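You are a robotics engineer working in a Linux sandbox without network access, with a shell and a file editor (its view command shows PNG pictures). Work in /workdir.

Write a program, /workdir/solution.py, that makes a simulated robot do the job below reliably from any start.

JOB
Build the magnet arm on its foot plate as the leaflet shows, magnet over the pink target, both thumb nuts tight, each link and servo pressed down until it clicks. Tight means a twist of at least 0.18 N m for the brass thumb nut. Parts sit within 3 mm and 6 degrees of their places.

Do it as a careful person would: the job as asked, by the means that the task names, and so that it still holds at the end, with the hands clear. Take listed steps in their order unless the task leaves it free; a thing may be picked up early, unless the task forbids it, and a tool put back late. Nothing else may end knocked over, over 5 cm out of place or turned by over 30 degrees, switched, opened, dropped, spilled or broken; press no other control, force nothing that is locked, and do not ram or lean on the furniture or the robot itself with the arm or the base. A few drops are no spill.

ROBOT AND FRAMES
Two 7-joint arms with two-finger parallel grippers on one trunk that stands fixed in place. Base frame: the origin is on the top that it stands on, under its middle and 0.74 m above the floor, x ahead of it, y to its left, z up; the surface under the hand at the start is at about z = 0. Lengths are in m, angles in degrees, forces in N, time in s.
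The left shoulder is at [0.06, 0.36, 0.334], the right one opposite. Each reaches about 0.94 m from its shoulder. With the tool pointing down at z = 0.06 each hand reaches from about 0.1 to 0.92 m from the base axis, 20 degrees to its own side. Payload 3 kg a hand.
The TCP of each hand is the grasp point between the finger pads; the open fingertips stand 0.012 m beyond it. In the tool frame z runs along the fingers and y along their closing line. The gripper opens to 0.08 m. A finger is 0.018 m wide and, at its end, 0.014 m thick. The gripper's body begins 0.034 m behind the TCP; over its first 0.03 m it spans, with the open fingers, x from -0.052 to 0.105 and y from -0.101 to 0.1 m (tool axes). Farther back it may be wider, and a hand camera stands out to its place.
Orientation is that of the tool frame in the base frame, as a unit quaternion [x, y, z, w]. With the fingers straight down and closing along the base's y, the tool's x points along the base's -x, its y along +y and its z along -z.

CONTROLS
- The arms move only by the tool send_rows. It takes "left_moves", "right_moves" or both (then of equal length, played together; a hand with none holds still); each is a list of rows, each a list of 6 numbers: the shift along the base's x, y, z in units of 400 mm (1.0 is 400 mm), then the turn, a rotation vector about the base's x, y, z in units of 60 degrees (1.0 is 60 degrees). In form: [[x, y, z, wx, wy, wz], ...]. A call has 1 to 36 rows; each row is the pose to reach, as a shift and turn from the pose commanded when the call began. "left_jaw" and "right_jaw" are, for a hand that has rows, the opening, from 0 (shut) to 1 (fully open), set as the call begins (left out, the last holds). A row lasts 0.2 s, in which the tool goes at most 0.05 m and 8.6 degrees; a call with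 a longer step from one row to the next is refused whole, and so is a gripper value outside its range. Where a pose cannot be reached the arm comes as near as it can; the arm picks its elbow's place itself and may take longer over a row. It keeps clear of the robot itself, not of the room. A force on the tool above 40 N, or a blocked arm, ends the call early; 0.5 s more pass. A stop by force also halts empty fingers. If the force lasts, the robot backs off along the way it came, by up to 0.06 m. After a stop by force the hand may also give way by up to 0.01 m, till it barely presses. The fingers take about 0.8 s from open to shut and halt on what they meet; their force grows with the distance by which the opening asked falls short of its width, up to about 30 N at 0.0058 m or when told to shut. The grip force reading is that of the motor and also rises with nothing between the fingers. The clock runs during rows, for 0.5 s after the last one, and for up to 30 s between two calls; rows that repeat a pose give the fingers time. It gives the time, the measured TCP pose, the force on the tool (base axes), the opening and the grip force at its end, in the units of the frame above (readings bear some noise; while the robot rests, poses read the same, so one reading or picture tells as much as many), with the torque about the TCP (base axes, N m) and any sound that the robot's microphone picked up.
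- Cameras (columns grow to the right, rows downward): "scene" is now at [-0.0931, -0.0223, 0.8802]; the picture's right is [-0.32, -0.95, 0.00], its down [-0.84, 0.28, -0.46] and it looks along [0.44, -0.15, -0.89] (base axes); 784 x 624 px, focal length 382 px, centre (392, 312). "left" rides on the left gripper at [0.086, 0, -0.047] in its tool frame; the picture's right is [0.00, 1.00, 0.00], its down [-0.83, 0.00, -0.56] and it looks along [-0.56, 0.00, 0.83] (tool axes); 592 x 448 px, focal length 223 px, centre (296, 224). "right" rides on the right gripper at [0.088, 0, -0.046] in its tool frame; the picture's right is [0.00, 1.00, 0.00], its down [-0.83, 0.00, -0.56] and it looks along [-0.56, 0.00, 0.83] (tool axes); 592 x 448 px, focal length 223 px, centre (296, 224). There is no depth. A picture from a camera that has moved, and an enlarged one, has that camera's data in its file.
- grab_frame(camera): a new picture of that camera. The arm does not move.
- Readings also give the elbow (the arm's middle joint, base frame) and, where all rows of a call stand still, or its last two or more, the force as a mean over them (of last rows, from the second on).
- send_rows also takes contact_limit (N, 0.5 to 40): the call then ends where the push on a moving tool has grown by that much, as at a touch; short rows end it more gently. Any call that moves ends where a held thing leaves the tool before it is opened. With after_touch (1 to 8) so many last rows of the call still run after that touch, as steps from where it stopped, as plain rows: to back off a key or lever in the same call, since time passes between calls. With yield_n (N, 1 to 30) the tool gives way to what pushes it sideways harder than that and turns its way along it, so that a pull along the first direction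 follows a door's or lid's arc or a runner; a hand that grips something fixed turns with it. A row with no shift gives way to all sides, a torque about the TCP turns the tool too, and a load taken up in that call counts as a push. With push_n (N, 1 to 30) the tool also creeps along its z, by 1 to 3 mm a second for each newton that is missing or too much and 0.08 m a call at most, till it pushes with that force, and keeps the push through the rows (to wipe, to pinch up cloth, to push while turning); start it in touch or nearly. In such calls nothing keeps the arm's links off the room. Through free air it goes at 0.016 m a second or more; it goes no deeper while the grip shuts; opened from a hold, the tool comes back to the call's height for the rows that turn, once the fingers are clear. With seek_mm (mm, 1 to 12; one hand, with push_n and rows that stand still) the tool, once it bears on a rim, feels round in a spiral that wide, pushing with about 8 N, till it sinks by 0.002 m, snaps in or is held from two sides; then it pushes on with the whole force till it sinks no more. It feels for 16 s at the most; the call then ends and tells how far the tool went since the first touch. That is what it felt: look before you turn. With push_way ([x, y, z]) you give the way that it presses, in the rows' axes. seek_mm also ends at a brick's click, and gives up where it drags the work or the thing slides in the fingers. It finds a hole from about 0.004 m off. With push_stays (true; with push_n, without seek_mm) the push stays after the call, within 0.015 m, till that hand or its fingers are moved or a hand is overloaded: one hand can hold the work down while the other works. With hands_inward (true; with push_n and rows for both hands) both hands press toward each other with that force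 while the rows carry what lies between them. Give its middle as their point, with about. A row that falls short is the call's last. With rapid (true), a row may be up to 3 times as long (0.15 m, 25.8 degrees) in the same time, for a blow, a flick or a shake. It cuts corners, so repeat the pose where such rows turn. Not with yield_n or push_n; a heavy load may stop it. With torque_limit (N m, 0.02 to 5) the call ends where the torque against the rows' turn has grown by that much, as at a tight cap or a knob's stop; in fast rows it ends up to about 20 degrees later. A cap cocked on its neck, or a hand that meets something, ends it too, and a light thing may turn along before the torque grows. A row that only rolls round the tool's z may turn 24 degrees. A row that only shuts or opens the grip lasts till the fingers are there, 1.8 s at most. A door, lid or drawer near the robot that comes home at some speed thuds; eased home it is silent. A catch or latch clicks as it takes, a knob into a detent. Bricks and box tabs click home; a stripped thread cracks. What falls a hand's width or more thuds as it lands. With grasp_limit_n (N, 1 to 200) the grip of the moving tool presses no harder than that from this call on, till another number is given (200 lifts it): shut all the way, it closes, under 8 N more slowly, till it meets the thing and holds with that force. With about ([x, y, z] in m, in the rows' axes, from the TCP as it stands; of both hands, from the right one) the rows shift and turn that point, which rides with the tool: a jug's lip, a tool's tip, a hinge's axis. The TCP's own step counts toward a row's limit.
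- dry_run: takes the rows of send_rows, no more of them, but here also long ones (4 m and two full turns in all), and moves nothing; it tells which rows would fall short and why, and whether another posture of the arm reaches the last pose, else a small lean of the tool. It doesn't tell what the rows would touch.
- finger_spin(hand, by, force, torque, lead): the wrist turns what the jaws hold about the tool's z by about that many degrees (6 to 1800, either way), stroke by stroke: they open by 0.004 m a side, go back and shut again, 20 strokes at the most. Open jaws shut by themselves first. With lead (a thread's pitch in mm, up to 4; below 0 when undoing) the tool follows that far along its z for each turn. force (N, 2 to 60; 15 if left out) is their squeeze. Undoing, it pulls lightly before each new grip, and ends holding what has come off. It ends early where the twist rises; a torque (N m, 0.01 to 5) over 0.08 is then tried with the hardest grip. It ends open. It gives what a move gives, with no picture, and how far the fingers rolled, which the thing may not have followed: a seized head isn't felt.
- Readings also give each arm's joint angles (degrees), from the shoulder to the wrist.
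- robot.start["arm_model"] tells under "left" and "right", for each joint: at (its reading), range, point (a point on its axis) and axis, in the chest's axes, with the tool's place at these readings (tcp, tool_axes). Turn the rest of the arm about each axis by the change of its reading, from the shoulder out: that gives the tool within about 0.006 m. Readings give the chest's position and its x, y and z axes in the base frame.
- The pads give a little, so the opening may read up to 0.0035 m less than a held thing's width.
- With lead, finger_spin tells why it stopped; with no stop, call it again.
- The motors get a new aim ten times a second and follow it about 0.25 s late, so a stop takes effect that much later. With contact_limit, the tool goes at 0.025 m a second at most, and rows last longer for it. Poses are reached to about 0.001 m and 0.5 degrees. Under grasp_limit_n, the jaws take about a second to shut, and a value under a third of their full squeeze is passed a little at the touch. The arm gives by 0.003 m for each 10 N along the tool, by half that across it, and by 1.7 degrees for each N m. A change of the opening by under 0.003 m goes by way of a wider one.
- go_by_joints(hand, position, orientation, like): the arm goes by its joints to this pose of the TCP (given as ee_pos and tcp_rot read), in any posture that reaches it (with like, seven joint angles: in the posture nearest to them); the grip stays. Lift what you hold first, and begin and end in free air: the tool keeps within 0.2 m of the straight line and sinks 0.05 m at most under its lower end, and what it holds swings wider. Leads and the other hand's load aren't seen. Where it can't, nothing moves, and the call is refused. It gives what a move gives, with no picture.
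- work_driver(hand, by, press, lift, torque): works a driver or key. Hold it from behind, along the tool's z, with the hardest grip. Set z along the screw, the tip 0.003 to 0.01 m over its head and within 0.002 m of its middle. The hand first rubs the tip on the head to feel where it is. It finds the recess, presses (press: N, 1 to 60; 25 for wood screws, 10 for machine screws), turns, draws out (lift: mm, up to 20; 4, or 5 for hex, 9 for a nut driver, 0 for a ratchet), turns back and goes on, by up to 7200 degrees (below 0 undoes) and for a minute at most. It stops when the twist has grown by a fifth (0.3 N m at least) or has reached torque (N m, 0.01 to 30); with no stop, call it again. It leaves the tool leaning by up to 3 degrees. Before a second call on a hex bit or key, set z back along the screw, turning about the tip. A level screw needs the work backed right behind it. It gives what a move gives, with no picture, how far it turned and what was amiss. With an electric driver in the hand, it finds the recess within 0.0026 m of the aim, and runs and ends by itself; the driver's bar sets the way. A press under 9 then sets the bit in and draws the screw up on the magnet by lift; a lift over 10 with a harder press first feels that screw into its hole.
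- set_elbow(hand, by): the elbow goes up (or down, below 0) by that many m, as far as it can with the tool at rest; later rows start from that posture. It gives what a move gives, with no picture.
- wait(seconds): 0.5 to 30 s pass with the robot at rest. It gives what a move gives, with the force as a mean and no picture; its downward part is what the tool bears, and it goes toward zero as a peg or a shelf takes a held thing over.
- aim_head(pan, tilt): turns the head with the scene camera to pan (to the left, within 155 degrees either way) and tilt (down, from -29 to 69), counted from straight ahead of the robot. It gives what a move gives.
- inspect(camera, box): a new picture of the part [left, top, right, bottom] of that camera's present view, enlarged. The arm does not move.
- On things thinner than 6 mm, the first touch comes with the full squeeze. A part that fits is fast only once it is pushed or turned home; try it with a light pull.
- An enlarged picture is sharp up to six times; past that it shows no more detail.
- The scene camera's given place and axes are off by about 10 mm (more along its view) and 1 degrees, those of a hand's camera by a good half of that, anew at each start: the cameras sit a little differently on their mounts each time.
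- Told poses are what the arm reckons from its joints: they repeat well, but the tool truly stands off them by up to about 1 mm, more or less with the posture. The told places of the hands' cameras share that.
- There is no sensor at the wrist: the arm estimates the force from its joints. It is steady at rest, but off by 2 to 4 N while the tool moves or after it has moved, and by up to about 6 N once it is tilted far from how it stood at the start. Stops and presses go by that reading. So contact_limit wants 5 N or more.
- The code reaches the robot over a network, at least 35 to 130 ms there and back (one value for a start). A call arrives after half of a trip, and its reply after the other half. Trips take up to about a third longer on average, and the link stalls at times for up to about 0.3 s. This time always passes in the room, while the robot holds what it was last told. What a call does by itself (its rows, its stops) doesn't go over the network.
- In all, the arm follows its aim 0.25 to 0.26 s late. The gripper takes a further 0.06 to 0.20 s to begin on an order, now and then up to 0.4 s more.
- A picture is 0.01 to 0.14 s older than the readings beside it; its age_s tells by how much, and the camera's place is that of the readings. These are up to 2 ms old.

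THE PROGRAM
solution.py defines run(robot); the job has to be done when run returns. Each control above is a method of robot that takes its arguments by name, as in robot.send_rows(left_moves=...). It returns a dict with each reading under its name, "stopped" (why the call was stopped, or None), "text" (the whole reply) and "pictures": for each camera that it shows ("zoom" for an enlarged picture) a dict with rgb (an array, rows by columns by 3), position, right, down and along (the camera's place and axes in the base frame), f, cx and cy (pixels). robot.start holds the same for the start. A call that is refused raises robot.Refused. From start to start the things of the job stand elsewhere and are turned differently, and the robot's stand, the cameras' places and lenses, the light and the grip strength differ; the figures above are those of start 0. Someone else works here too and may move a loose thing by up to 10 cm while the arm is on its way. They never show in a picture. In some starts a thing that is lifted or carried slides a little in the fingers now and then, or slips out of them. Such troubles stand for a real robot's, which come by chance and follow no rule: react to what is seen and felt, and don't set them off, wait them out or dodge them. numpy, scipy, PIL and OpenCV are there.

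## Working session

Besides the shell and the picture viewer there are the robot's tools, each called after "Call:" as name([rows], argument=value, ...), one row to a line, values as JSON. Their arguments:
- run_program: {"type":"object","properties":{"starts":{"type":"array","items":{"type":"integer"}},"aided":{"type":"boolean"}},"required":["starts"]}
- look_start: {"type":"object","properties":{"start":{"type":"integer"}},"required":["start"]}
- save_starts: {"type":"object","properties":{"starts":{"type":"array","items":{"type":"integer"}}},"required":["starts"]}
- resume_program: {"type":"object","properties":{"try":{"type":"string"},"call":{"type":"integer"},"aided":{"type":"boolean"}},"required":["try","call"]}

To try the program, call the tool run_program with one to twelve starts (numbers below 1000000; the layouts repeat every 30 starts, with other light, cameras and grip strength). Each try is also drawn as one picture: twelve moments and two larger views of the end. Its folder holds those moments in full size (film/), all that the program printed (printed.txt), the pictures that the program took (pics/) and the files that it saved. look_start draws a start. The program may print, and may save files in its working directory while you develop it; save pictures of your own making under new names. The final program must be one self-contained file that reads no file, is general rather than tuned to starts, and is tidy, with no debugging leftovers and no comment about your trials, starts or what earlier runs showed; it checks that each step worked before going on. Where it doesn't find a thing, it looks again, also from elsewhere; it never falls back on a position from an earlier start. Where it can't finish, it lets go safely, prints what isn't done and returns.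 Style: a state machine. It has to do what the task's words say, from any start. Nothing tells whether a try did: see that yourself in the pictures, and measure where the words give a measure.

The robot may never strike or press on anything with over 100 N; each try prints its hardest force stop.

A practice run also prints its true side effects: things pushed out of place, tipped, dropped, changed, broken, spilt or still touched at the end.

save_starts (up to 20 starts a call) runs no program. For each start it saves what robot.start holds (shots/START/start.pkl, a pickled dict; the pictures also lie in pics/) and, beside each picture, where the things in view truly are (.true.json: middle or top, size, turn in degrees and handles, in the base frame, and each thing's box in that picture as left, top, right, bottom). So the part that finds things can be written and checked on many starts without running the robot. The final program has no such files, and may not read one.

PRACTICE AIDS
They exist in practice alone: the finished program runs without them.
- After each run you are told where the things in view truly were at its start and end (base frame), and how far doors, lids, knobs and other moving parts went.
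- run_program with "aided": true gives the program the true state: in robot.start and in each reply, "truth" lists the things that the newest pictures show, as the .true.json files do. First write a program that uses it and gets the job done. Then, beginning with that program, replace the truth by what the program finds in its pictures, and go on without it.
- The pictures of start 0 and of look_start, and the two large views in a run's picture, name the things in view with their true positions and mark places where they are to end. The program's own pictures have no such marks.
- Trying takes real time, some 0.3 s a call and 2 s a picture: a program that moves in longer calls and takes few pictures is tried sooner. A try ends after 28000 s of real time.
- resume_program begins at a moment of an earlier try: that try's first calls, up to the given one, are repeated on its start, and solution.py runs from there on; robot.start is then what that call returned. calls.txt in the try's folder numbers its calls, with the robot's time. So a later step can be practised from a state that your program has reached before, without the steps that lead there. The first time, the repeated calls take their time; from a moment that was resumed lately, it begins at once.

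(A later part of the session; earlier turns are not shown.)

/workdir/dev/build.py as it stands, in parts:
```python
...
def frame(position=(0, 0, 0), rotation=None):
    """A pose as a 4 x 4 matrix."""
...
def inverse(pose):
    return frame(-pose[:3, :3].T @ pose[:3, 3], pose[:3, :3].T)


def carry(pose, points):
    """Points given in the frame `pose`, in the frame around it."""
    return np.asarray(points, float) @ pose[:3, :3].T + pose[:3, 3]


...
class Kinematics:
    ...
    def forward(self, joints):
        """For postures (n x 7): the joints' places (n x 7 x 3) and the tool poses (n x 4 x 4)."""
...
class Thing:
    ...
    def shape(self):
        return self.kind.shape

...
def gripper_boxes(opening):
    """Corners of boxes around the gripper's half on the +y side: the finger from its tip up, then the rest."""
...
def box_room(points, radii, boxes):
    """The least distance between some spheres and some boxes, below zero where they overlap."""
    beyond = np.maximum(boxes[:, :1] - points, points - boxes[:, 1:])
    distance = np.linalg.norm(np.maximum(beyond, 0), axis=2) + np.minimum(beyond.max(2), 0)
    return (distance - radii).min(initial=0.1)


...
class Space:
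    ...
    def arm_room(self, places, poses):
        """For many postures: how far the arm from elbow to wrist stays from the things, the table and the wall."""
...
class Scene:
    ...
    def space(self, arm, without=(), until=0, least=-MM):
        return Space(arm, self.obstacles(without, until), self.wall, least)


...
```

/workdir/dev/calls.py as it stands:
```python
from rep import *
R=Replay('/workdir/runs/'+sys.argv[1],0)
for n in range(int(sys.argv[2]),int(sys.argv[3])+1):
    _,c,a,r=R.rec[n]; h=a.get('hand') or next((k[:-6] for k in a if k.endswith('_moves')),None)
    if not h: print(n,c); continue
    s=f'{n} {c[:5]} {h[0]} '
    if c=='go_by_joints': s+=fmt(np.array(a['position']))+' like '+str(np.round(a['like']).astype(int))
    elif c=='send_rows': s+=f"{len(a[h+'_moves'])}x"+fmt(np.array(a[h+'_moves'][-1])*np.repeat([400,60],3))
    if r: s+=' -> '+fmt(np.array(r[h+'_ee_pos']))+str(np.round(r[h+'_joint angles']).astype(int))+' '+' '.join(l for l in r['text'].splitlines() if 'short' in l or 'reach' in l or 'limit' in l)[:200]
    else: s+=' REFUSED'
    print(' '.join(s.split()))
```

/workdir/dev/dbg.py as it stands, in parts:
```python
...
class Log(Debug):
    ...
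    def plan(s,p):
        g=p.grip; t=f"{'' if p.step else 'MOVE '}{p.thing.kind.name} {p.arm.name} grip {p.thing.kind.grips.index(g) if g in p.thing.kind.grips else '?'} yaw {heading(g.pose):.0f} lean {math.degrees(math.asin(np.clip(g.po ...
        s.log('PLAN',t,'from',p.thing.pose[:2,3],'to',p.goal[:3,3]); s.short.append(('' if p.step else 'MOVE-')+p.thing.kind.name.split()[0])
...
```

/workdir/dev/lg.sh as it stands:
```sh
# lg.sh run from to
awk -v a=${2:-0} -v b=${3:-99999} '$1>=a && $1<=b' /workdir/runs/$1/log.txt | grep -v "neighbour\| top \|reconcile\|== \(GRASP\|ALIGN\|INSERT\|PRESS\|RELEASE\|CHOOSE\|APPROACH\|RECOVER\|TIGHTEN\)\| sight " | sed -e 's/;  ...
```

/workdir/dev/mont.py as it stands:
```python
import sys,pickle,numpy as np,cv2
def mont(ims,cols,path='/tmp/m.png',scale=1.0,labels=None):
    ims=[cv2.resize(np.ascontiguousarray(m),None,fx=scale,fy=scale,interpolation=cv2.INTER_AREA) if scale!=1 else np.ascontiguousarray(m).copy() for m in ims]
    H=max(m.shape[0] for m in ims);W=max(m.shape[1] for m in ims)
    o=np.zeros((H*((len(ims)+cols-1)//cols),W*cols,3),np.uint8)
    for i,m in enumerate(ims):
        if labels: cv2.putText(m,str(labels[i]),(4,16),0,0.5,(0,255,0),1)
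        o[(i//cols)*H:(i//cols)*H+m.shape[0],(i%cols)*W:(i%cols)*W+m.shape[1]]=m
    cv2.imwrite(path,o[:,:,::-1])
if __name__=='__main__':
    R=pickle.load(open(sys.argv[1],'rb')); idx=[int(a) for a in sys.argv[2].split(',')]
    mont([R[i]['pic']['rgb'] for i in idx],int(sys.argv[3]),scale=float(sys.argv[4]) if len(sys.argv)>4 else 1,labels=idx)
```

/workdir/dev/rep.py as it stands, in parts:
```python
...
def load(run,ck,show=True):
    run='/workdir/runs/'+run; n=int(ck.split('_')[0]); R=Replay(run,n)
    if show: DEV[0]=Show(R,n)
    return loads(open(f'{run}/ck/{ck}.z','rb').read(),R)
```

```bash
cd /workdir/dev; sh lg.sh 024_start36 300 430 200 | grep -v "down off\|shut off"; echo; sh lg.sh 024_start40 436 520 200 | grep -v "down off\|shut off"
```

```text
304 452s fit right shoulder servo 0.77 n465 x5.4 tilt 0.5 err [-0.27,0.825,-0.196] yaw 0.4
307 454s fit right shoulder servo 0.82 n465 x6.2 tilt 0.5 err [0.2,1.4,0.4] yaw 0.4
314 463s fit right shoulder servo 0.77 n386 x4.1 tilt 0.4 err [0.644,0.477,0.587] yaw -0.1 moved [0.4,-0.2,-1.,-1.1,3.4,3.]
314 463s fit right grey turntable 0.69 n1060 x2.4 tilt 0.1 err [0.2,1.3,-0.] yaw -0.1 moved [0.5,0.2,0.6,-0.5,-0.8,-4.8]
317 465s fit right shoulder servo 0.68 n386 x5.6 tilt 0.1 err [0.7,1.4,-0.3] yaw 0.4 truetilt 1 moved [-0.553,0.303,0.263,0.656,0.643,0.597]
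319 467s over off [-0.1,0.2,14.1] rot [-0.225,-0.025,-0.249] F [-0.5,-0.6,-0.9] T [0.07,-0.13,0.01] w 35.8
320 469s mouth off [0.4,0.,5.9] rot [-0.225,-0.025,-0.249] F [0.,0.,-0.4] T [-0.02,-0.09,-0.04] w 35.8
321 470s send_rows {contact_limit: 6} row 3 (right hand): TOUCH heard: snap
321 470s slide off [1.,0.3,-0.] rot [0.234,-0.14,-0.249] F [1.2,0.3,1.1] T [-0.07,0.06,-0.04] w 35.8
324 473s fit right shoulder servo 0.71 n392 x5.9 tilt 0.4 err [0.9,1.1,0.1] yaw -0.1 moved [-0.2,-0.5,-0.4,7.4,2.5,-4.9]
324 473s PLAN red link right grip 24 yaw 90 lean 45 cost 21.7 from [0.203,-0.431] to [0.354,0.031,0.088]
330 482s fit right red link 0.61 n502 x5.9 tilt 1.4 err [1.3,-1.2,-0.2] yaw 0.6
333 484s fit right red link 0.59 n578 x6.9 tilt 0.9 err [0.8,-1.,0.2] yaw 0.3
342 496s fit right red link 0.62 n851 x5.2 tilt 0.7 err [0.862,-0.081,0.548] yaw -0.5 truetilt 1 moved [0.,0.1,0.1,5.9,-12.7,-3.2]
342 496s fit right shoulder servo 0.54 n247 x2.9 tilt 0.6 err [0.245,0.289,0.772] yaw -0.3 moved [1.6,0.,0.9,-8.1,-5.9,-8.]
345 499s fit right red link 0.63 n419 x6.1 tilt 0.6 err [0.703,-0.192,0.304] yaw 0.1 truetilt 2 moved [0.5,0.,0.4,2.2,1.,-1.8]
346 500s over off [0.1,0.1,28.7] rot [-0.133,-0.057,-0.075] F [-0.7,0.,-0.2] T [0.27,-0.13,0.08] w 35.8
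347 502s mouth off [1.4,0.3,20.6] rot [-0.644,-0.054,-0.076] F [2.1,-1.1,0.4] T [0.29,-0.2,-0.14] w 35.8
348 504s send_rows {contact_limit: 6} row 6 (right hand): TOUCH heard: snap
348 504s slide off [0.926,-0.269,-0.216] rot [-0.387,0.245,-0.198] F [0.4,0.7,-1.4] T [0.16,-0.23,0.03] w 35.6
351 506s fit right red link 0.70 n498 x6.5 tilt 1.0 err [0.891,0.728,-0.25] yaw 0.0 moved [0.3,-1.8,-0.8,-16.9,5.9,-2.4]
351 506s PLAN elbow servo left grip 14 yaw 0 lean 0 cost 9.7 from [0.28,-0.299] to [0.354,0.031,0.185]
357 515s fit left elbow servo 0.71 n449 x5.6 tilt 0.4 err [-0.3,-2.3,-1.1] yaw 0.4
360 517s fit left elbow servo 0.78 n447 x6.6 tilt 0.1 err [-0.2,-2.1,-0.3] yaw 0.4
368 528s fit left elbow servo 0.83 n383 x4.1 tilt 0.8 err [0.1,-1.6,0.2] yaw 0.2 moved [-1.1,0.,-0.6,-3.2,10.4,1.8]
368 528s fit left red link 0.72 n628 x1.8 tilt 0.2 err [0.8,-1.2,-0.2] yaw -0.2 moved [2.9,0.9,0.1,2.3,1.5,-6.]
371 530s fit left elbow servo 0.77 n383 x5.9 tilt 0.0 err [0.3,-2.3,0.7] yaw -0.3 moved [0.155,-0.02,-0.282,-0.177,-0.789,0.291]
374 533s over off [-0.1,-0.3,14.9] rot [-0.031,0.095,0.125] F [0.7,0.1,-1.3] T [0.04,0.08,0.13] w 30.5
375 534s mouth off [0.2,0.,6.2] rot [-0.031,0.095,0.125] F [0.,0.,-1.4] T [0.02,0.02,0.12] w 30.5
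376 536s send_rows {contact_limit: 6} row 3 (left hand): TOUCH heard: snap
376 536s slide off [0.1,-0.4,1.4] rot [0.131,-0.067,0.124] F [-0.3,0.2,-1.4] T [0.14,0.12,0.13] w 30.5
379 538s fit left elbow servo 0.72 n397 x6.3 tilt 0.4 err [0.7,-1.4,0.4] yaw 0.3 moved [-0.1,0.1,0.8,-3.5,-5.9,4.2]
379 538s PLAN MOVE yellow link right grip 56 yaw 90 lean 0 cost 11.9 from [0.453,-0.074] to [0.44,-0.43,0.]
387 550s fit right yellow link 0.88 n1381 x3.2 tilt 0.6 err [0.8,1.1,0.2] yaw 0.4
390 553s fit right yellow link 0.86 n1326 x3.4 tilt 0.4 err [1.1,0.8,0.3] yaw 0.4
392 556s send_rows {contact_limit: 9} None heard: pop
396 561s fit right yellow link 0.83 n1108 x3.3 tilt 0.4 err [1.5,0.5,0.3] yaw 0.2 moved [0.8,-0.,0.1,-7.9,5.9,-1.1]
396 561s == SET_DOWN 
398 565s send_rows {contact_limit: 6} row 5 (right hand): TOUCH
398 565s set off [-0.069,-0.237,0.751] 0.2deg F [0.,-0.6,1.4] T [0.02,-0.11,-0.12] w 17.3
401 567s fit right yellow link 0.80 n1328 x3.4 tilt 0.3 err [0.75,0.986,0.327] yaw 0.1
401 567s PLAN yellow link right grip 7 yaw 0 lean 0 cost 6.5 from [0.44,-0.43] to [0.354,-0.01,0.206]
405 572s fit right yellow link 0.91 n994 x2.6 tilt 0.4 err [0.598,0.594,0.526] yaw 0.3
408 574s fit right yellow link 0.91 n994 x2.9 tilt 0.3 err [0.495,0.505,0.544] yaw 0.2
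416 585s fit right yellow link 0.78 n737 x3.0 tilt 0.2 err [-0.789,0.754,0.38] yaw -0.0 moved [0.3,0.5,-0.2,0.3,1.4,0.3]
416 585s fit right elbow servo 0.72 n96 x1.4 tilt 0.1 err [-0.8,2.7,-1.8] yaw -0.3 moved [-0.9,-0.8,0.7,0.8,-1.8,-8.4]
419 588s fit right yellow link 0.84 n737 x3.0 tilt 0.3 err [-0.295,0.669,0.342] yaw -0.1 moved [-0.1,-0.2,0.2,-0.4,2.,1.1]
424 592s over off [-0.2,-0.2,24.2] rot [0.158,-0.192,0.09] F [1.3,-0.8,-1.1] T [0.15,0.13,-0.05] w 28.4
425 593s mouth off [-0.5,0.3,14.2] rot [0.158,-0.192,0.09] F [1.7,0.1,0.1] T [-0.11,0.08,-0.05] w 28.4
426 595s send_rows {contact_limit: 6} row 5 (right hand): TOUCH heard: snap
426 595s slide off [-0.1,0.1,2.2] rot [0.077,-0.435,0.091] F [1.3,-0.8,1.2] T [-0.26,-0.04,-0.13] w 28.4
427 597s send_rows {right_jaw: 0.4975} None heard: thud
429 598s fit right yellow link 0.31 n994 x2.9 tilt 0.5 err [53.7,129.4,157.9] yaw -13.3 truetilt 65 moved [-0.6,-1.6,4.8,0.8,-8.9,9.1]
429 598s TROUBLE release check
429 598s PLAN blue bracket left grip 18 yaw 90 lean -15 cost 13.4 from [0.082,-0.201] to [0.354,-0.087,0.23]

438 608s over off [-0.3,0.,14.3] rot [0.19,-0.116,-0.357] F [1.6,0.,-0.5] T [-0.02,0.09,-0.11] w 29.6
439 610s mouth off [-0.,-0.3,5.4] rot [0.19,-0.116,-0.357] F [2.7,-1.3,0.8] T [0.08,0.29,0.] w 29.6
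440 611s send_rows {contact_limit: 6} row 3 (left hand): TOUCH heard: snap
440 611s slide off [0.006,-0.257,0.985] rot [0.649,-0.003,-0.359] F [3.7,1.1,-1.3] T [-0.16,0.45,-0.11] w 29.6
443 614s fit left elbow servo 0.63 n336 x6.8 tilt 0.3 err [1.8,-0.5,0.5] yaw -0.3 moved [-0.1,-1.1,0.3,5.3,1.5,-8.7]
443 614s PLAN yellow link left grip 17 yaw 180 lean 15 cost 20.8 from [0.198,-0.159] to [0.355,-0.011,0.206]
450 621s fit left yellow link 0.82 n1204 x2.6 tilt 0.2 err [1.5,-0.8,0.4] yaw -0.1
450 621s TROUBLE there is no room to grasp the yellow link
452 624s == SEARCH 
452 624s PLAN yellow link right grip 14 yaw 0 lean 0 cost 22.0 from [0.199,-0.159] to [0.355,-0.011,0.206]
464 642s fit right yellow link 0.94 n693 x3.2 tilt 0.2 err [0.986,-0.157,0.763] yaw -0.2
467 644s fit right yellow link 0.94 n683 x3.6 tilt 0.4 err [0.3,-0.3,1.1] yaw -0.2
474 655s go_by_joints {hand: right} None heard: pop
479 662s fit right yellow link 0.91 n487 x4.2 tilt 0.1 err [0.8,-0.,1.2] yaw 0.1 moved [0.4,0.2,0.3,0.2,1.,1.8]
479 662s fit right elbow servo 0.62 n86 x1.8 tilt 0.0 err [0.674,-0.282,-0.918] yaw 0.2 moved [-0.,1.1,1.6,-0.2,0.,3.9]
482 664s fit right yellow link 0.94 n487 x4.2 tilt 0.1 err [0.7,-0.9,1.3] yaw -0.5 moved [-0.061,-0.177,0.078,-0.823,-0.144,0.632]
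487 668s over off [0.,0.,24.1] rot [-0.035,-0.051,0.02] F [1.5,-0.4,0.2] T [-0.06,0.05,0.17] w 28.4
488 670s mouth off [0.3,0.,15.] rot [-0.035,-0.051,0.02] F [0.5,-0.3,0.8] T [0.07,0.15,0.08] w 28.4
489 672s send_rows {contact_limit: 6} row 5 (right hand): TOUCH heard: snap
489 672s slide off [0.53,0.469,0.351] rot [-0.035,-0.213,0.02] F [0.7,-0.7,1.7] T [-0.12,0.25,0.07] w 28.4
492 675s fit right yellow link 0.92 n689 x3.4 tilt 0.1 err [0.344,-0.05,0.93] yaw -0.0 moved [-0.2,-0.3,-0.1,0.2,-1.2,-0.1]
492 675s PLAN blue bracket right grip 2 yaw 0 lean 15 cost 11.0 from [0.347,-0.212] to [0.355,-0.088,0.23]
497 682s fit right blue bracket 0.74 n633 x4.4 tilt 0.7 err [0.491,0.045,0.881] yaw 0.1
500 684s fit right blue bracket 0.77 n674 x5.2 tilt 0.3 err [0.908,-0.372,0.507] yaw 0.1
507 694s fit right blue bracket 0.74 n571 x5.4 tilt 0.3 err [0.704,-0.384,0.582] yaw -0.1 truetilt 1 moved [-0.1,0.1,-0.5,5.2,-1.9,0.7]
507 694s fit right yellow link 0.69 n569 x2.8 tilt 0.0 err [0.507,-0.199,0.676] yaw -0.1 moved [-0.1,1.,1.3,0.7,0.5,-1.4]
510 697s fit right blue bracket 0.75 n572 x5.3 tilt 0.4 err [0.1,0.2,1.3] yaw -0.3 truetilt 1 moved [-0.144,0.304,-0.027,-0.096,-0.745,-0.277]
514 700s over off [0.2,0.,14.7] rot [-0.159,-0.298,-0.175] F [1.5,-0.9,2.1] T [0.3,0.2,-0.26] w 29.2
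515 702s send_rows {contact_limit: 6} row 6 (right hand): TOUCH
515 702s mouth off [-0.1,-0.3,9.] rot [-0.159,-0.298,-0.175] F [0.7,-2.2,2.3] T [0.31,0.19,0.05] w 29.2
516 703s send_rows {contact_limit: 6} row 3 (right hand): TOUCH heard: snap
516 703s slide off [0.16,0.031,0.362] rot [-0.159,-0.298,-0.175] F [-0.3,-0.5,0.7] T [0.15,0.12,0.17] w 29.2
517 704s send_rows {right_jaw: 0.5125} None heard: thud
519 706s fit right blue bracket 0.21 n626 x5.2 tilt 0.2 err [2.,59.8,208.1] yaw 0.0 truetilt 72 moved [3.5,1.6,5.3,-0.2,-4.2,1.8]
519 706s TROUBLE release check
519 706s PLAN red coil right grip 3 yaw 90 lean 0 cost 8.2 from [0.171,0.231] to [0.355,-0.107,0.2]
```

```bash
cd /workdir/dev; export OMP_NUM_THREADS=1 OPENBLAS_NUM_THREADS=1; python -B calls.py 024_start36 386 395 | cut -c1-200; python -B calls.py 024_start40 468 478 | cut -c1-200; cat > q1.py <<'E'
from rep import *
def near(j,arm,T,J,things):
    P=np.concatenate([carry(t.pose,t.shape.cloud) for t in things]); L=carry(inverse(T),P); L2=L.copy(); L2[:,1]=abs(L[:,1])
    B=gripper_boxes(.04); d=[box_room(L2,np.zeros(len(L)),b[None]) for b in B]; k=np.argmin(d)
    be=np.maximum(B[k,0]-L2,L2-B[k,1]); i=(np.linalg.norm(np.maximum(be,0),axis=1)+np.minimum(be.max(1),0)).argmin()
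    pl,_=arm.kinematics.forward(J); return f'box {k} room {d[k]*1000:.1f} local {(L[i]*1000).round()} world {P[i].round(3)} armroom {j.scene.space(arm).arm_room(pl,T[None])[0]*1000:.0f}'
def P(r,h): return frame(r[h+'_ee_pos'],Rotation.from_quat(r[h+'_tcp_rot']).as_matrix())
if __name__=='__main__':
  j=load('024_start36','390_GRASP',False); R=j.rig.robot; a=j.plan.arm
  for n in (391,392,393): r=R.rec[n][3]; print(n,near(j,a,P(r,'right'),np.array(r['right_joint angles']),j.scene.built[4:]),r['right_ft_force'],[l for l in r['text'].splitlines() if 'lean' in l or 'press' in l or 'heard' in l])
  j=load('024_start40','471_ALIGN',False); R=j.rig.robot; a=j.plan.arm
  for n in (472,473,474,475,476): r=R.rec[n][3]; print(n,near(j,a,P(r,'right'),np.array(r['right_joint angles']),j.scene.built[4:]),r['right_ft_force'],[l for l in r['text'].splitlines() if 'lean' in l or 'press' in l or 'heard' in l])
  A,B=(np.array(R.rec[n][3]['right_joint angles']) for n in (473,474))
  for J in np.linspace(A,B,9): print(near(j,a,a.kinematics.forward(J)[1][0],J,j.scene.built[4:]))
E
python -B q1.py
```

```text
386 grab_frame
387 inspect
468 send_ r 1x[-0.9,0.3,-6.8,0.2,0.1,0.3] -> [0.141,-0.171,0.05][ 79 13 -23 161 -150 -9 14]
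469 send_ r 7x[0.4,-1.,-32.6,0.2,0.1,0.3] -> [0.141,-0.173,0.018][ 56 19 -2 160 -149 -2 9]
470 send_ r 1x[0.,0.,0.,0.,0.,0.] -> [0.141,-0.173,0.018][ 56 19 -2 160 -149 -2 9]
471 send_ r 3x[0.,0.,25.,0.,0.,0.] -> [0.141,-0.173,0.042][ 68 14 -14 161 -147 -6 8]
472 send_ r 3x[0.,0.,80.,0.,0.,0.] -> [0.141,-0.173,0.123][ 161 18 -109 165 -138 -27 -1]
473 go_by r [0.232,-0.079,0.104] like [ 127 4 -83 162 -104 -4 -29] -> [0.232,-0.079,0.104][ 127 4 -83 162 -104 -4 -30]
474 go_by r [0.365,-0.089,0.16] like [ 92 -10 -56 158 -71 20 -57] -> [0.365,-0.089,0.159][ 88 -9 -52 159 -70 18 -57]
475 go_by r [0.425,-0.185,0.254] like [ 58 -25 -30 155 -37 43 -84] -> [0.426,-0.185,0.255][ 57 -25 -29 155 -36 43 -85]
476 go_by r [0.38,-0.25,0.35] like [ 23 -39 -4 152 -3 67 -112] -> [0.38,-0.25,0.35][ 23 -39 -4 152 -2 67 -112]
477 go_by r [0.386,-0.092,0.33] like [ 48 -22 -9 142 -2 60 -71] -> [0.387,-0.092,0.329][ 48 -22 -9 142 -2 60 -72]
478 go_by r [0.32,0.073,0.283] like [ 73 -4 -14 131 -1 53 -30] -> [0.319,0.073,0.284][ 69 -4 -10 131 -1 53 -30]
391 box 7 room 14.2 local [  61.   50. -116.] world [0.37 0.02 0.18] armroom -2 [0.8, -1.3, -0.2] []
392 box 7 room 14.3 local [  61.   50. -160.] world [0.37 0.02 0.2 ] armroom -20 [0.8, -0.4, 0.3] ['the right forearm leant on something, up to 38 N', 'heard: pop', 'hardest press of base, trunk or arm so far: 36 N']
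393 box 7 room 14.2 local [  61.   50. -160.] world [0.37 0.02 0.2 ] armroom -19 [0.7, -0.4, 0.0] ['hardest press of base, trunk or arm so far: 36 N']
472 box 0 room 100.0 local [ 235. -131.   10.] world [0.34 0.01 0.11] armroom 50 [1.1, -0.4, 1.0] []
473 box 5 room 90.6 local [ 113. -103.  -26.] world [0.34 0.01 0.17] armroom 47 [1.0, -0.4, -0.3] []
474 box 3 room 4.3 local [ -23. -106.  -42.] world [0.37 0.01 0.21] armroom 45 [0.9, 0.0, 0.6] ['heard: pop']
475 box 0 room 100.0 local [-178. -112.  -10.] world [0.36 0.01 0.23] armroom 15 [1.1, 0.0, -0.9] []
476 box 0 room 100.0 local [-201. -172.  124.] world [0.36 0.01 0.23] armroom 29 [1.2, 0.6, 0.8] []
box 5 room 90.9 local [ 113. -103.  -27.] world [0.34 0.01 0.17] armroom 47
box 3 room 72.4 local [  91. -106.  -15.] world [0.34 0.02 0.16] armroom 48
box 3 room 52.7 local [  71. -105.  -18.] world [0.34 0.02 0.17] armroom 49
box 3 room 32.4 local [  52. -105.  -26.] world [0.34 0.02 0.18] armroom 51
box 3 room 11.7 local [  32. -104.  -31.] world [0.34 0.02 0.18] armroom 53
box 3 room -3.0 local [ 18. -98. -43.] world [0.34 0.01 0.2 ] armroom 47
box 3 room -6.2 local [ -4. -96. -42.] world [0.34 0.01 0.2 ] armroom 43
box 3 room -2.9 local [-17. -96. -37.] world [0.35 0.01 0.2 ] armroom 42
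box 3 room 4.1 local [ -23. -105.  -42.] world [0.37 0.01 0.21] armroom 45Traceback (most recent call last):
  File "/workdir/dev/calls.py", line 9, in <module>
    if r: s+=' -> '+fmt(np.array(r[h+'_ee_pos']))+str(np.round(r[h+'_joint angles']).astype(int))+' '+' '.join(l for l in r['text'].splitlines() if 'short' in l or 'reach' in l or 'limit' in l)[:200]
                                 ~^^^^^^^^^^^^^
KeyError: 'right_ee_pos'
```

```bash
cd /workdir/dev; export OMP_NUM_THREADS=1 OPENBLAS_NUM_THREADS=1; sed -i "s/    if r: s+=' -> '/    if c=='dry_run': s+=r['text'][:150]\n    elif r: s+=' -> '/" calls.py; python -B calls.py 024_start36 383 393 | cut -c1-200; cat > q2.py <<'E'
from q1 import *
import glob
def jac(k,J):
    pl,T=k.forward(J); out=[]
    P2=k.forward(J+np.eye(7)*.01)[1]
    for T2 in P2: out.append(np.r_[T2[:3,3]-T[0,:3,3],Rotation.from_matrix(T2[:3,:3]@T[0,:3,:3].T).as_rotvec()]/.01)
    return np.array(out).T,T[0]
def minnorm(k,J,goal,W=np.ones(7)):
    J=J.copy()
    for i in range(14):
        A,T=jac(k,J); e=np.r_[goal[:3,3]-T[:3,3],Rotation.from_matrix(goal[:3,:3]@T[:3,:3].T).as_rotvec()]/max(1,12-i)
        J=J+W*(np.linalg.pinv(A*W)@e)
    return J
rows=[]
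for run in sorted(glob.glob('/workdir/runs/024_*')):
    j=load(run.split('/')[-1],'0_SURVEY',False); R=j.rig.robot; last=R.rec[0][3]
    for n in sorted(R.rec)[1:]:
        _,c,a,r=R.rec[n]
        if not r or 'clock' not in r: continue
        if c=='send_rows':
            h='left' if 'left_moves' in a else 'right'; k=j.rig.arms[h=='right'].kinematics
            J0,J1=np.array(last[h+'_joint angles']),np.array(r[h+'_joint angles']); d,ang=gap(P(last,h),P(r,h))
            if d>.02 and ang<30:
                Jp=minnorm(k,J0,k.forward(J1)[1][0]); rows.append((np.abs(Jp-J1).max(),d,np.abs(J1-J0).max(),np.minimum(J0-k.low,k.high-J0).min(),np.minimum(J1-k.low,k.high-J1).min(),run[-2:],n,J0.round(),J1.round(),Jp.round()))
        last=r
E=np.array([r[:5] for r in rows]); print(len(E),np.percentile(E[:,0],[50,80,90,95,99]))
for lo,hi in ((0,10),(10,20),(20,30),(30,45),(45,200)):
    m=(E[:,3:5].min(1)>=lo)&(E[:,3:5].min(1)<hi); print(lo,hi,m.sum(),np.percentile(E[m,0],[50,90,100]).round(1) if m.any() else '')
for r in sorted(rows,key=lambda r:-r[0])[:14]: print(fmt(list(r)))
E
python -B q2.py
```

```text
383 go_by r [0.509,-0.249,0.575] like [ 14 -14 0 99 -1 96 11] -> [0.509,-0.249,0.575][ 13 -14 1 98 0 96 11]
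384 go_by r [0.546,-0.104,0.346] like [ 27 0 1 117 -1 64 21] -> [0.546,-0.104,0.345][ 19 0 9 117 -1 64 21]
385 go_by r [0.441,-0.017,0.127] like [ 41 14 1 135 -2 31 32] -> [0.441,-0.017,0.127][ 40 14 2 135 -2 31 32]
386 grab_frame
387 inspect
388 dry_r r every row is in reach
389 send_ r 3x[-0.1,-0.3,-50.2,-0.1,-0.1,0.1] -> [0.441,-0.018,0.077][ 40 21 2 134 -2 25 32]
390 inspect
391 send_ r 1x[0.6,-0.2,-7.2,0.1,-0.1,0.2] -> [0.442,-0.018,0.069][ 40 22 1 134 -2 24 32]
392 send_ r 7x[-0.1,0.1,-31.8,0.1,0.2,-0.1] -> [0.442,-0.018,0.038][ 41 27 1 133 -3 20 33]
393 send_ r 1x[0.,0.,0.,0.,0.,0.] -> [0.442,-0.018,0.038][ 41 27 1 133 -3 20 33]
414 [0.28 0.52 1.13 2.51 6.36]
0 10 40 [ 0.2  1.3 64.6]
10 20 89 [ 0.3  2.5 15.7]
20 30 82 [0.3 0.7 5.4]
30 45 108 [ 0.2  0.6 15.4]
45 200 93 [0.3 0.9 5.7]
[64.6,0.0802,94.3,12.8,3,40,472,[68.,14.,-14.,161.,-147.,-6.,8.],[161.,18.,-109.,165.,-138.,-27.,-1.],[113.,-4.,-44.,160.,-187.,-22.,61.]]
[19.8,0.0326,19.9,1.9,-0.1,40,76,[74.,-0.,4.,163.,162.,13.,-170.],[94.,8.,-15.,160.,164.,19.,-170.],[74.,8.,3.,160.,167.,18.,-175.]]
[15.7,0.0321,15.9,11.9,17.9,30,482,[46.,14.,17.,157.,-24.,10.,107.],[62.,20.,3.,156.,-16.,4.,101.],[54.,21.,8.,155.,-31.,5.,113.]]
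[15.4,0.28,41.8,52.1,33.6,41,289,[67.,-14.,19.,122.,5.,72.,-154.],[52.,12.,34.,140.,-14.,30.,-140.],[67.,11.,20.,141.,-8.,29.,-145.]]
[6.4,0.0351,8,41.7,37.5,36,417,[36.,-5.,12.,132.,2.,53.,-43.],[44.,-9.,8.,136.,1.,53.,-39.],[38.,-9.,14.,136.,2.,53.,-40.]]
[6.14,0.0397,7.1,34.5,34.3,40,377,[40.,6.,13.,140.,-2.,34.,-126.],[47.,12.,6.,140.,-4.,29.,-124.],[41.,12.,11.,140.,-6.,29.,-122.]]
[5.76,0.0475,9.2,18,18.8,41,69,[64.,2.,12.,156.,-1.,23.,-105.],[71.,11.,5.,155.,-4.,14.,-103.],[65.,11.,10.,155.,-8.,14.,-101.]]
[5.67,0.267,31.7,60.1,52.4,30,463,[42.,4.,10.,114.,22.,101.,28.],[50.,30.,4.,122.,23.,70.,18.],[44.,30.,9.,122.,20.,69.,20.]]
[5.65,0.0497,11.7,9,10.6,32,75,[27.,-5.,5.,165.,2.,20.,-42.],[32.,7.,-1.,163.,-2.,10.,-39.],[27.,7.,3.,163.,-5.,10.,-36.]]
[5.51,0.0496,9.5,19.2,20.3,30,241,[3.,4.,4.,155.,-0.,21.,7.],[9.,14.,-2.,154.,1.,12.,6.],[4.,14.,2.,154.,-4.,13.,10.]]
[5.42,0.0505,9.2,20.7,21,38,75,[57.,-1.,19.,153.,0.,28.,-136.],[62.,8.,12.,153.,-4.,20.,-134.],[57.,8.,17.,153.,-6.,20.,-132.]]
[4.96,0.12,25.1,0.7,10.6,40,79,[93.,2.,-15.,161.,163.,14.,-169.],[102.,-21.,-19.,159.,153.,-12.,-159.],[100.,-21.,-20.,159.,157.,-11.,-164.]]
[4.82,0.0398,6.2,34.6,34,38,301,[41.,6.,12.,139.,-2.,35.,-126.],[46.,12.,6.,140.,-3.,28.,-125.],[41.,12.,11.,140.,-5.,28.,-123.]]
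[4.64,0.0488,13.4,33.6,34.9,41,293,[52.,12.,34.,140.,-14.,30.,-140.],[51.,21.,33.,139.,-28.,25.,-131.],[56.,20.,28.,139.,-24.,24.,-134.]]
```

```bash
cd /workdir/dev; export OMP_NUM_THREADS=1 OPENBLAS_NUM_THREADS=1; sh lg.sh 024_start46 196 234 200 | grep -v stroke; echo; sh lg.sh 024_start30 220 266 200| grep -v stroke; echo;  sh lg.sh 024_start30 555 606 200
```

```text
197 299s fit right nut 0.73 n328 x7.6 tilt 0.2 err [-0.351,0.387,0.482] yaw 12.0
200 302s fit right nut 0.76 n323 x9.9 tilt 0.4 err [-0.975,0.342,0.603] yaw 12.0
202 305s down off [0.342,-0.223,-0.103] 0.2deg F [-1.2,0.4,0.9] T [-0.17,-0.19,0.04] w 37.4
203 306s shut off [0.242,-0.223,-0.203] 0.1deg F [-0.3,0.7,-0.4] T [-0.23,-0.14,0.03] w 24.8 0.026
208 312s fit right nut 0.68 n233 x5.3 tilt 0.6 err [-0.,0.4,1.2] yaw 12.1 moved [-1.,0.2,-0.4,-0.4,6.6,0.]
208 312s fit right foot plate 0.72 n653 x3.1 tilt 0.1 moved [-0.821,0.018,-0.354,-0.883,0.179,0.213]
211 315s fit right nut 0.76 n233 x10.7 tilt 0.1 err [-0.2,0.4,1.2] yaw 12.8 truetilt 1 moved [0.1,-0.6,-0.2,1.5,-0.5,-0.]
216 319s over off [0.9,0.,12.3] rot [-0.018,0.06,-0.069] F [-1.5,0.6,0.] T [-0.26,-0.25,-0.07] w 24.8
217 321s send_rows {contact_limit: 6} row 5 (right hand): TOUCH
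217 321s mouth off [0.1,-0.4,6.6] rot [-0.018,0.06,-0.069] F [-1.1,-0.3,0.2] T [-0.18,-0.19,-0.1] w 24.7
218 327s send_rows {push_n: 8, seek_mm: 3, push_way: [0, 0, -1]} row 2 (right hand): it sank and bears again, or is held from two sides; the commanded pose is now the measured one
218 327s seek off [0.2,-0.3,6.5] rot [0.145,0.385,0.497] F [-2.1,0.4,0.4] T [-0.29,-0.29,-0.16] w 24.7
218 327s TROUBLE the nut does not find its way in
221 330s fit right nut 0.68 n232 x5.2 tilt 0.8 err [-0.2,0.9,1.3] yaw 14.1 moved [-0.6,0.4,1.,1.8,12.3,-0.]
221 330s fit right foot plate 0.74 n644 x3.1 tilt 0.0 moved [-1.,0.1,-0.5,0.2,0.3,0.2]
224 333s fit right nut 0.77 n233 x10.7 tilt 0.1 err [-0.2,0.7,1.4] yaw 14.0 truetilt 1 moved [0.604,0.022,-0.456,0.341,0.575,-0.005]
229 337s over off [-0.2,-0.1,11.3] rot [0.025,-0.107,0.015] F [-2.,-0.3,-0.3] T [-0.09,-0.43,-0.08] w 24.7
230 339s send_rows {contact_limit: 6} row 4 (right hand): TOUCH
230 339s mouth off [0.4,-0.1,9.7] rot [-0.137,-0.107,0.016] F [-0.6,0.5,-0.8] T [-0.2,-0.21,-0.11] w 24.7
231 344s send_rows {push_n: 8, seek_mm: 3, push_way: [0, 0, -1]} row 2 (right hand): it sank and bears again, or is held from two sides; the commanded pose is now the measured one
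231 344s seek off [0.,-0.9,6.7] rot [0.186,0.379,-0.15] F [0.1,-0.1,-0.8] T [-0.07,-0.23,-0.08] w 24.7
231 344s TROUBLE the nut does not find its way in
232 345s send_rows {} row 5 (right hand): the held thing left the tool; the commanded pose is now the measured one
232 345s TROUBLE the nut slipped out of the right hand
234 348s == SEARCH 

224 349s fit left nut 0.71 n325 x7.7 tilt 0.2 err [0.6,1.5,0.6] yaw -13.0
227 351s fit left nut 0.14 n326 x10.3 tilt 0.6 err [-3.7,52.8,1.2] yaw -11.0
227 351s TROUBLE the nut is not where it was
229 354s == SEARCH 
233 359s PLAN nut right grip 6 yaw 180 lean 0 cost 6.7 from [0.464,-0.311] to [0.354,-0.213,0.049]
239 369s fit right nut 0.74 n333 x7.5 tilt 0.3 err [0.696,-0.186,0.037] yaw -11.0
242 371s fit right nut 0.83 n323 x9.8 tilt 0.1 err [0.719,-0.158,0.622] yaw -11.0
244 374s down off [-0.431,-0.062,-0.022] 0.2deg F [1.3,1.3,1.7] T [-0.15,0.07,0.2] w 37.1
245 376s shut off [-0.531,0.138,-0.122] 0.3deg F [1.1,1.4,1.2] T [-0.12,0.07,0.2] w 24.8 0.026
248 380s fit right nut 0.73 n232 x5.3 tilt 0.6 err [-0.01,-0.222,0.512] yaw -11.0 moved [-0.6,-0.3,-0.6,3.7,12.9,-0.]
248 380s fit right foot plate 0.78 n633 x3.2 tilt 0.1 moved [-0.775,-0.134,-0.56,-0.88,-0.314,0.957]
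251 382s fit right nut 0.79 n233 x10.8 tilt 0.0 err [0.5,0.4,1.2] yaw -11.1 truetilt 1 moved [0.4,0.,0.1,-1.,-4.4,-0.]
255 386s over off [-0.3,-0.1,11.8] rot [0.09,-0.405,-0.163] F [1.6,1.7,-0.1] T [0.02,-0.04,0.15] w 24.8
256 387s send_rows {contact_limit: 6} row 5 (right hand): TOUCH
256 387s mouth off [0.,-0.2,6.7] rot [0.09,-0.405,-0.163] F [0.8,1.4,0.6] T [-0.1,-0.11,0.22] w 24.8
257 392s send_rows {push_n: 8, seek_mm: 3, push_way: [0, 0, -1]} row 2 (right hand): it sank and bears again, or is held from two sides; the commanded pose is now the measured one
257 392s seek off [0.1,-0.2,6.6] rot [0.009,-0.486,-0.164] F [0.5,1.3,1.8] T [-0.04,-0.15,0.15] w 24.8
257 392s TROUBLE the nut does not find its way in
260 395s fit right nut 0.72 n232 x5.2 tilt 1.0 err [0.876,0.288,0.181] yaw -14.1 moved [-0.2,-0.2,1.,0.9,16.7,0.]
260 395s fit right foot plate 0.77 n659 x3.2 tilt 0.0 moved [-0.696,0.079,-0.577,-0.728,0.218,0.806]
263 397s fit right nut 0.79 n234 x10.8 tilt 0.1 err [-0.171,-0.516,0.512] yaw -14.0 truetilt 1 moved [0.4,0.2,-0.,2.1,0.8,-0.1]

556 800s fit left red coil 0.84 n214 x6.5 tilt 0.2 err [0.08,0.338,0.688] yaw -13.0 moved [-0.3,0.1,0.2,-1.8,3.3,0.]
556 800s PLAN steel core right grip 2 yaw 150 lean 0 cost 9.8 from [0.318,-0.599] to [0.354,-0.307,0.178]
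564 810s fit right steel core 0.51 n219 x5.7 tilt 0.3 err [0.,-0.4,1.2] yaw 0.3
564 810s PLAN steel core right grip 6 yaw 30 lean 15 cost 10.9 from [0.319,-0.598] to [0.354,-0.307,0.178]
568 815s fit right steel core 0.55 n163 x6.2 tilt 0.2 err [0.9,-0.3,1.2] yaw 0.3
571 816s fit right steel core 0.58 n185 x7.5 tilt 1.1 err [0.747,0.183,0.143] yaw 0.1
573 820s down off [0.172,0.006,0.364] 0.4deg F [0.6,0.1,1.3] T [0.12,-0.22,0.13] w 24.5
574 821s shut off [0.172,0.006,0.464] 0.3deg F [0.7,0.,1.5] T [0.13,-0.24,0.1] w 11.9 0.0131
578 826s fit right steel core 0.74 n268 x4.9 tilt 1.3 err [0.541,0.197,0.657] yaw -0.0 truetilt 1 moved [0.5,-0.4,-0.4,12.7,-23.,3.1]
578 826s fit right red coil 0.79 n228 x2.9 tilt 0.3 err [1.,-0.3,-1.1] yaw -13.1 moved [0.9,0.8,-0.7,4.4,0.6,-0.]
581 828s fit right steel core 0.77 n267 x6.1 tilt 0.3 err [0.8,0.2,1.2] yaw 0.2 moved [0.3,0.3,-0.1,2.4,-2.2,-5.1]
584 830s over off [0.1,-0.1,77.5] rot [0.175,-0.169,-0.172] F [-1.,0.2,-1.8] T [0.04,-0.4,0.19] w 11.9
585 832s mouth off [0.3,-0.2,68.7] rot [0.175,-0.169,-0.172] F [0.2,0.6,-1.] T [-0.03,-0.27,0.26] w 11.9
586 836s send_rows {contact_limit: 6} row 18 (right hand): TOUCH
586 836s slide off [0.6,-0.5,2.8] rot [-0.002,0.141,-0.175] F [-1.4,-0.7,1.3] T [0.18,-0.18,0.12] w 11.9
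587 839s push off [0.8,-0.4,2.6] rot [-0.002,0.141,-0.175] F [-2.5,-1.3,4.6] T [0.16,-0.26,0.11] w 11.9
587 839s TROUBLE the steel core does not go all the way in
590 843s fit right steel core 0.81 n267 x5.0 tilt 0.1 err [0.3,-0.1,1.1] yaw 0.3 truetilt 1 moved [0.,-0.2,-0.3,0.,-3.1,-3.1]
590 843s fit right red coil 0.78 n208 x3.0 tilt 0.2 err [1.5,-0.5,-0.6] yaw -13.1 moved [1.1,1.4,-0.2,3.9,0.4,-0.]
593 845s fit right steel core 0.76 n267 x6.0 tilt 0.2 err [0.5,-0.3,1.4] yaw 0.3 truetilt 1 moved [0.2,0.1,0.2,0.1,4.1,-1.9]
598 849s over off [0.1,-0.6,78.4] rot [-0.288,-0.365,-0.184] F [-1.7,0.9,0.2] T [0.01,-0.3,0.23] w 11.9
599 851s mouth off [0.2,-0.5,69.4] rot [-0.246,-0.471,-0.07] F [-1.4,-1.,1.4] T [0.21,-0.3,0.25] w 11.9
600 855s send_rows {contact_limit: 6} row 19 (right hand): TOUCH
600 855s slide off [-0.3,-0.5,2.4] rot [-0.232,-0.464,-0.183] F [-2.6,-1.1,1.3] T [0.32,-0.2,0.09] w 11.9
601 858s push off [-0.,-0.6,2.1] rot [-0.288,-0.365,-0.184] F [-3.5,-1.5,4.7] T [0.3,-0.2,0.07] w 11.9
604 861s fit right steel core 0.51 n136 x6.9 tilt 0.4 err [0.,0.,1.1] yaw 0.8 moved [0.5,-0.1,0.5,-2.5,6.1,0.6]
604 861s == INSPECT 
```

```bash
cd /workdir/dev; export OMP_NUM_THREADS=1 OPENBLAS_NUM_THREADS=1; sh lg.sh 024_start31 50 110 200; python -B calls.py 024_start31 72 80 | cut -c1-200; echo; sh lg.sh 024_start32 100 130 200; echo;  sh lg.sh 024_start41 283 317 200; python -B calls.py 024_start41 296 303 | cut -c1-250;
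```

```text
66 97s PLAN MOVE elbow servo right grip 0 yaw 90 lean 0 cost 11.9 from [0.452,0.03] to [0.28,-0.45,0.]
71 108s fit right elbow servo 0.76 n409 x6.1 tilt 0.4 err [1.3,-0.3,-0.9] yaw 0.3
74 110s fit right elbow servo 0.76 n395 x7.3 tilt 0.3 err [1.4,-0.2,-0.3] yaw 0.4
76 113s down off [0.405,-0.17,0.088] 0.3deg F [0.4,-1.4,0.9] T [0.34,-0.22,0.1] w 41.0
77 114s shut off [-0.395,0.03,0.288] 0.3deg F [1.5,-2.,1.] T [0.33,-0.11,0.08] w 29.5 0.03
78 115s TROUBLE there is no clear way for the right arm
78 115s TROUBLE there is no clear way for the right arm
78 115s TROUBLE there is no clear way for the right arm
80 123s fit right elbow servo 0.72 n249 x6.2 tilt 0.3 err [1.2,-0.9,0.] yaw 0.3 moved [-0.2,-0.,-0.7,-3.6,1.1,4.3]
80 123s == SET_DOWN 
82 126s send_rows {contact_limit: 6} row 5 (right hand): TOUCH
82 126s set off [-0.754,-0.093,0.888] 0.1deg F [1.,-1.4,-0.3] T [0.12,0.04,0.08] w 29.5
85 128s fit right elbow servo 0.77 n399 x6.9 tilt 0.3 err [1.7,-0.3,-0.3] yaw 0.2
85 128s PLAN MOVE elbow servo right grip 4 yaw 90 lean -15 cost 15.9 from [0.452,0.031] to [0.28,-0.45,0.]
89 137s fit right elbow servo 0.80 n395 x5.8 tilt 0.1 err [1.5,-0.3,-0.1] yaw 0.2
92 139s fit right elbow servo 0.76 n395 x7.0 tilt 0.8 err [1.5,-0.4,0.6] yaw 0.2
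94 142s down off [0.41,-0.791,0.437] 0.4deg F [-0.2,-1.9,0.9] T [0.37,-0.07,-0.03] w 40.5
95 143s shut off [0.31,-0.391,-0.063] 0.4deg F [-0.3,-1.6,0.1] T [0.31,-0.05,-0.06] w 29.5 0.03
101 152s refused go_by_joints
101 152s TROUBLE there is no clear way for the right arm
72 dry_r r every row is in reach
73 send_ r 3x[0.6,0.1,-50.,0.3,0.1,-0.2] -> [0.452,0.03,0.07][ 44 27 1 126 0 28 42]
74 inspect
75 send_ r 1x[0.5,0.3,-7.4,-0.2,-0.1,0.5] -> [0.453,0.03,0.063][ 44 28 1 126 0 27 42]
76 send_ r 7x[-0.7,0.6,-32.3,-0.3,0.,-0.2] -> [0.453,0.031,0.031][ 44 32 1 124 -1 24 42]
77 send_ r 1x[0.,0.,0.,0.,0.,0.] -> [0.452,0.031,0.031][ 44 32 1 124 -1 24 42]
78 send_ r 3x[0.,0.,25.,0.,0.,0.] -> [0.452,0.031,0.056][ 44 29 1 125 -1 26 42]
79 send_ r 1x[0.3,-0.1,15.,0.2,0.1,-0.2] -> [0.452,0.031,0.07][ 44 27 1 126 -1 28 42]
80 inspect

106 152s fit right nut 0.78 n326 x7.6 tilt 0.2 err [-0.368,-0.012,0.298] yaw 12.0
109 154s fit right nut 0.08 n323 x10.3 tilt 0.1 err [63.5,-15.8,0.2] yaw 11.0
109 154s TROUBLE the nut is not where it was
111 156s == SEARCH 
116 163s PLAN MOVE nut left grip 43 yaw -150 lean 20 cost 16.8 from [0.264,0.046] to [0.18,-0.13,0.]
122 174s fit left nut 0.64 n334 x7.7 tilt 0.0 err [2.9,-0.8,-0.3] yaw 5.0
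125 176s fit left nut 0.77 n322 x10.0 tilt 0.2 err [3.,-0.6,0.1] yaw 5.0
127 180s down off [0.025,-0.925,-0.489] 0.5deg F [-1.8,-1.1,-0.5] T [-0.01,-0.24,0.07] w 36.7
128 181s shut off [0.125,-0.825,-0.489] 0.6deg F [-2.,-0.9,-0.4] T [-0.1,-0.32,0.05] w 25.0 0.026

283 426s fit left grey turntable 0.62 n1016 x6.3 tilt 0.2 err [-0.497,-0.488,0.321] yaw -0.0 moved [0.2,-0.4,1.,-2.4,1.,-3.6]
283 426s PLAN shoulder servo right grip 14 yaw 0 lean 0 cost 12.0 from [0.08,0.125] to [0.354,-0.17,0.062]
291 442s fit right shoulder servo 0.79 n533 x5.0 tilt 0.5 err [-0.695,-0.371,0.124] yaw -0.4
294 444s fit right shoulder servo 0.81 n531 x5.6 tilt 0.3 err [-0.575,-0.728,0.454] yaw -0.5
296 447s down off [0.005,-0.092,0.246] 0.4deg F [0.4,-0.6,0.7] T [-0.18,0.05,-0.06] w 47.8
297 448s shut off [0.105,0.408,0.146] 0.4deg F [0.,0.,-0.3] T [-0.16,0.,0.09] w 36.7 0.0368
300 452s fit right shoulder servo 0.39 n469 x3.5 tilt 0.8 err [0.2,1.2,13.3] yaw 0.4 moved [1.2,-0.1,-1.6,3.7,-11.4,-4.7]
300 452s fit right grey turntable 0.68 n1029 x2.1 tilt 0.1 err [0.714,0.557,0.302] yaw -0.3 moved [-0.1,0.5,0.9,1.9,-1.8,-5.2]
303 455s fit right shoulder servo 0.31 n467 x5.1 tilt 1.3 err [0.4,0.7,13.3] yaw -0.7 truetilt 1 moved [0.4,-0.6,-0.8,-16.1,-12.5,13.6]
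303 455s TROUBLE the shoulder servo is not to be made out in the hand
306 458s fit right shoulder servo 0.42 n469 x3.4 tilt 0.8 err [0.6,1.6,13.2] yaw -0.4 truetilt 1 moved [-0.5,0.,0.1,-4.2,10.8,5.3]
306 458s fit right grey turntable 0.70 n1023 x2.1 tilt 0.1 err [0.562,0.678,0.482] yaw -0.3 moved [-0.2,0.3,1.1,1.6,-0.2,-4.9]
309 461s fit right shoulder servo 0.33 n467 x5.2 tilt 1.2 err [0.5,0.4,15.3] yaw -1.6 moved [1.2,-0.7,-2.3,-12.9,-13.7,12.7]
309 461s TROUBLE the shoulder servo is not to be made out in the hand
312 464s fit right shoulder servo 0.33 n467 x3.5 tilt 0.9 err [-0.5,-0.3,15.3] yaw -0.5 moved [2.1,0.4,-1.9,10.8,-11.7,-4.5]
312 464s TROUBLE the shoulder servo is not to be made out in the hand
315 469s fit right shoulder servo 0.38 n468 x4.9 tilt 0.9 err [-1.3,-0.6,12.] yaw -1.1 truetilt 1 moved [-0.1,-0.3,0.5,-5.,9.4,10.4]
315 469s == SET_DOWN 
317 471s send_rows {contact_limit: 6} row 3 (right hand): TOUCH
317 471s set off [0.2,0.4,11.7] 0.2deg F [1.8,-0.5,0.9] T [-0.17,0.03,0.13] w 36.2
317 471s TROUBLE the shoulder servo met something over the table
296 send_ r 7x[0.1,0.5,-31.4,0.1,0.,-0.3] -> [0.079,0.123,0.041][ 56 27 26 138 -35 20 -125]
297 send_ r 1x[0.,0.,0.,0.,0.,0.] -> [0.08,0.124,0.041][ 56 27 26 137 -35 20 -125]
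298 send_ r 3x[0.,0.,25.,0.,0.,0.] -> [0.08,0.123,0.066][ 53 24 30 139 -31 23 -128]
299 go_by r [0.354,-0.145,0.162] like [ 35 -12 1 162 0 30 -54] -> [0.354,-0.145,0.162][ 34 -12 2 162 1 30 -55]
300 inspect
301 send_ r 2x[0.6,-23.5,-0.5,-0.8,0.2,-0.5] -> [0.355,-0.168,0.161][ 32 -14 1 164 -1 30 -56]
302 send_ r 3x[-0.3,-0.4,-39.9,0.2,0.2,0.] -> [0.355,-0.168,0.123][ 32 -6 1 164 -1 22 -56]
303 inspect
```

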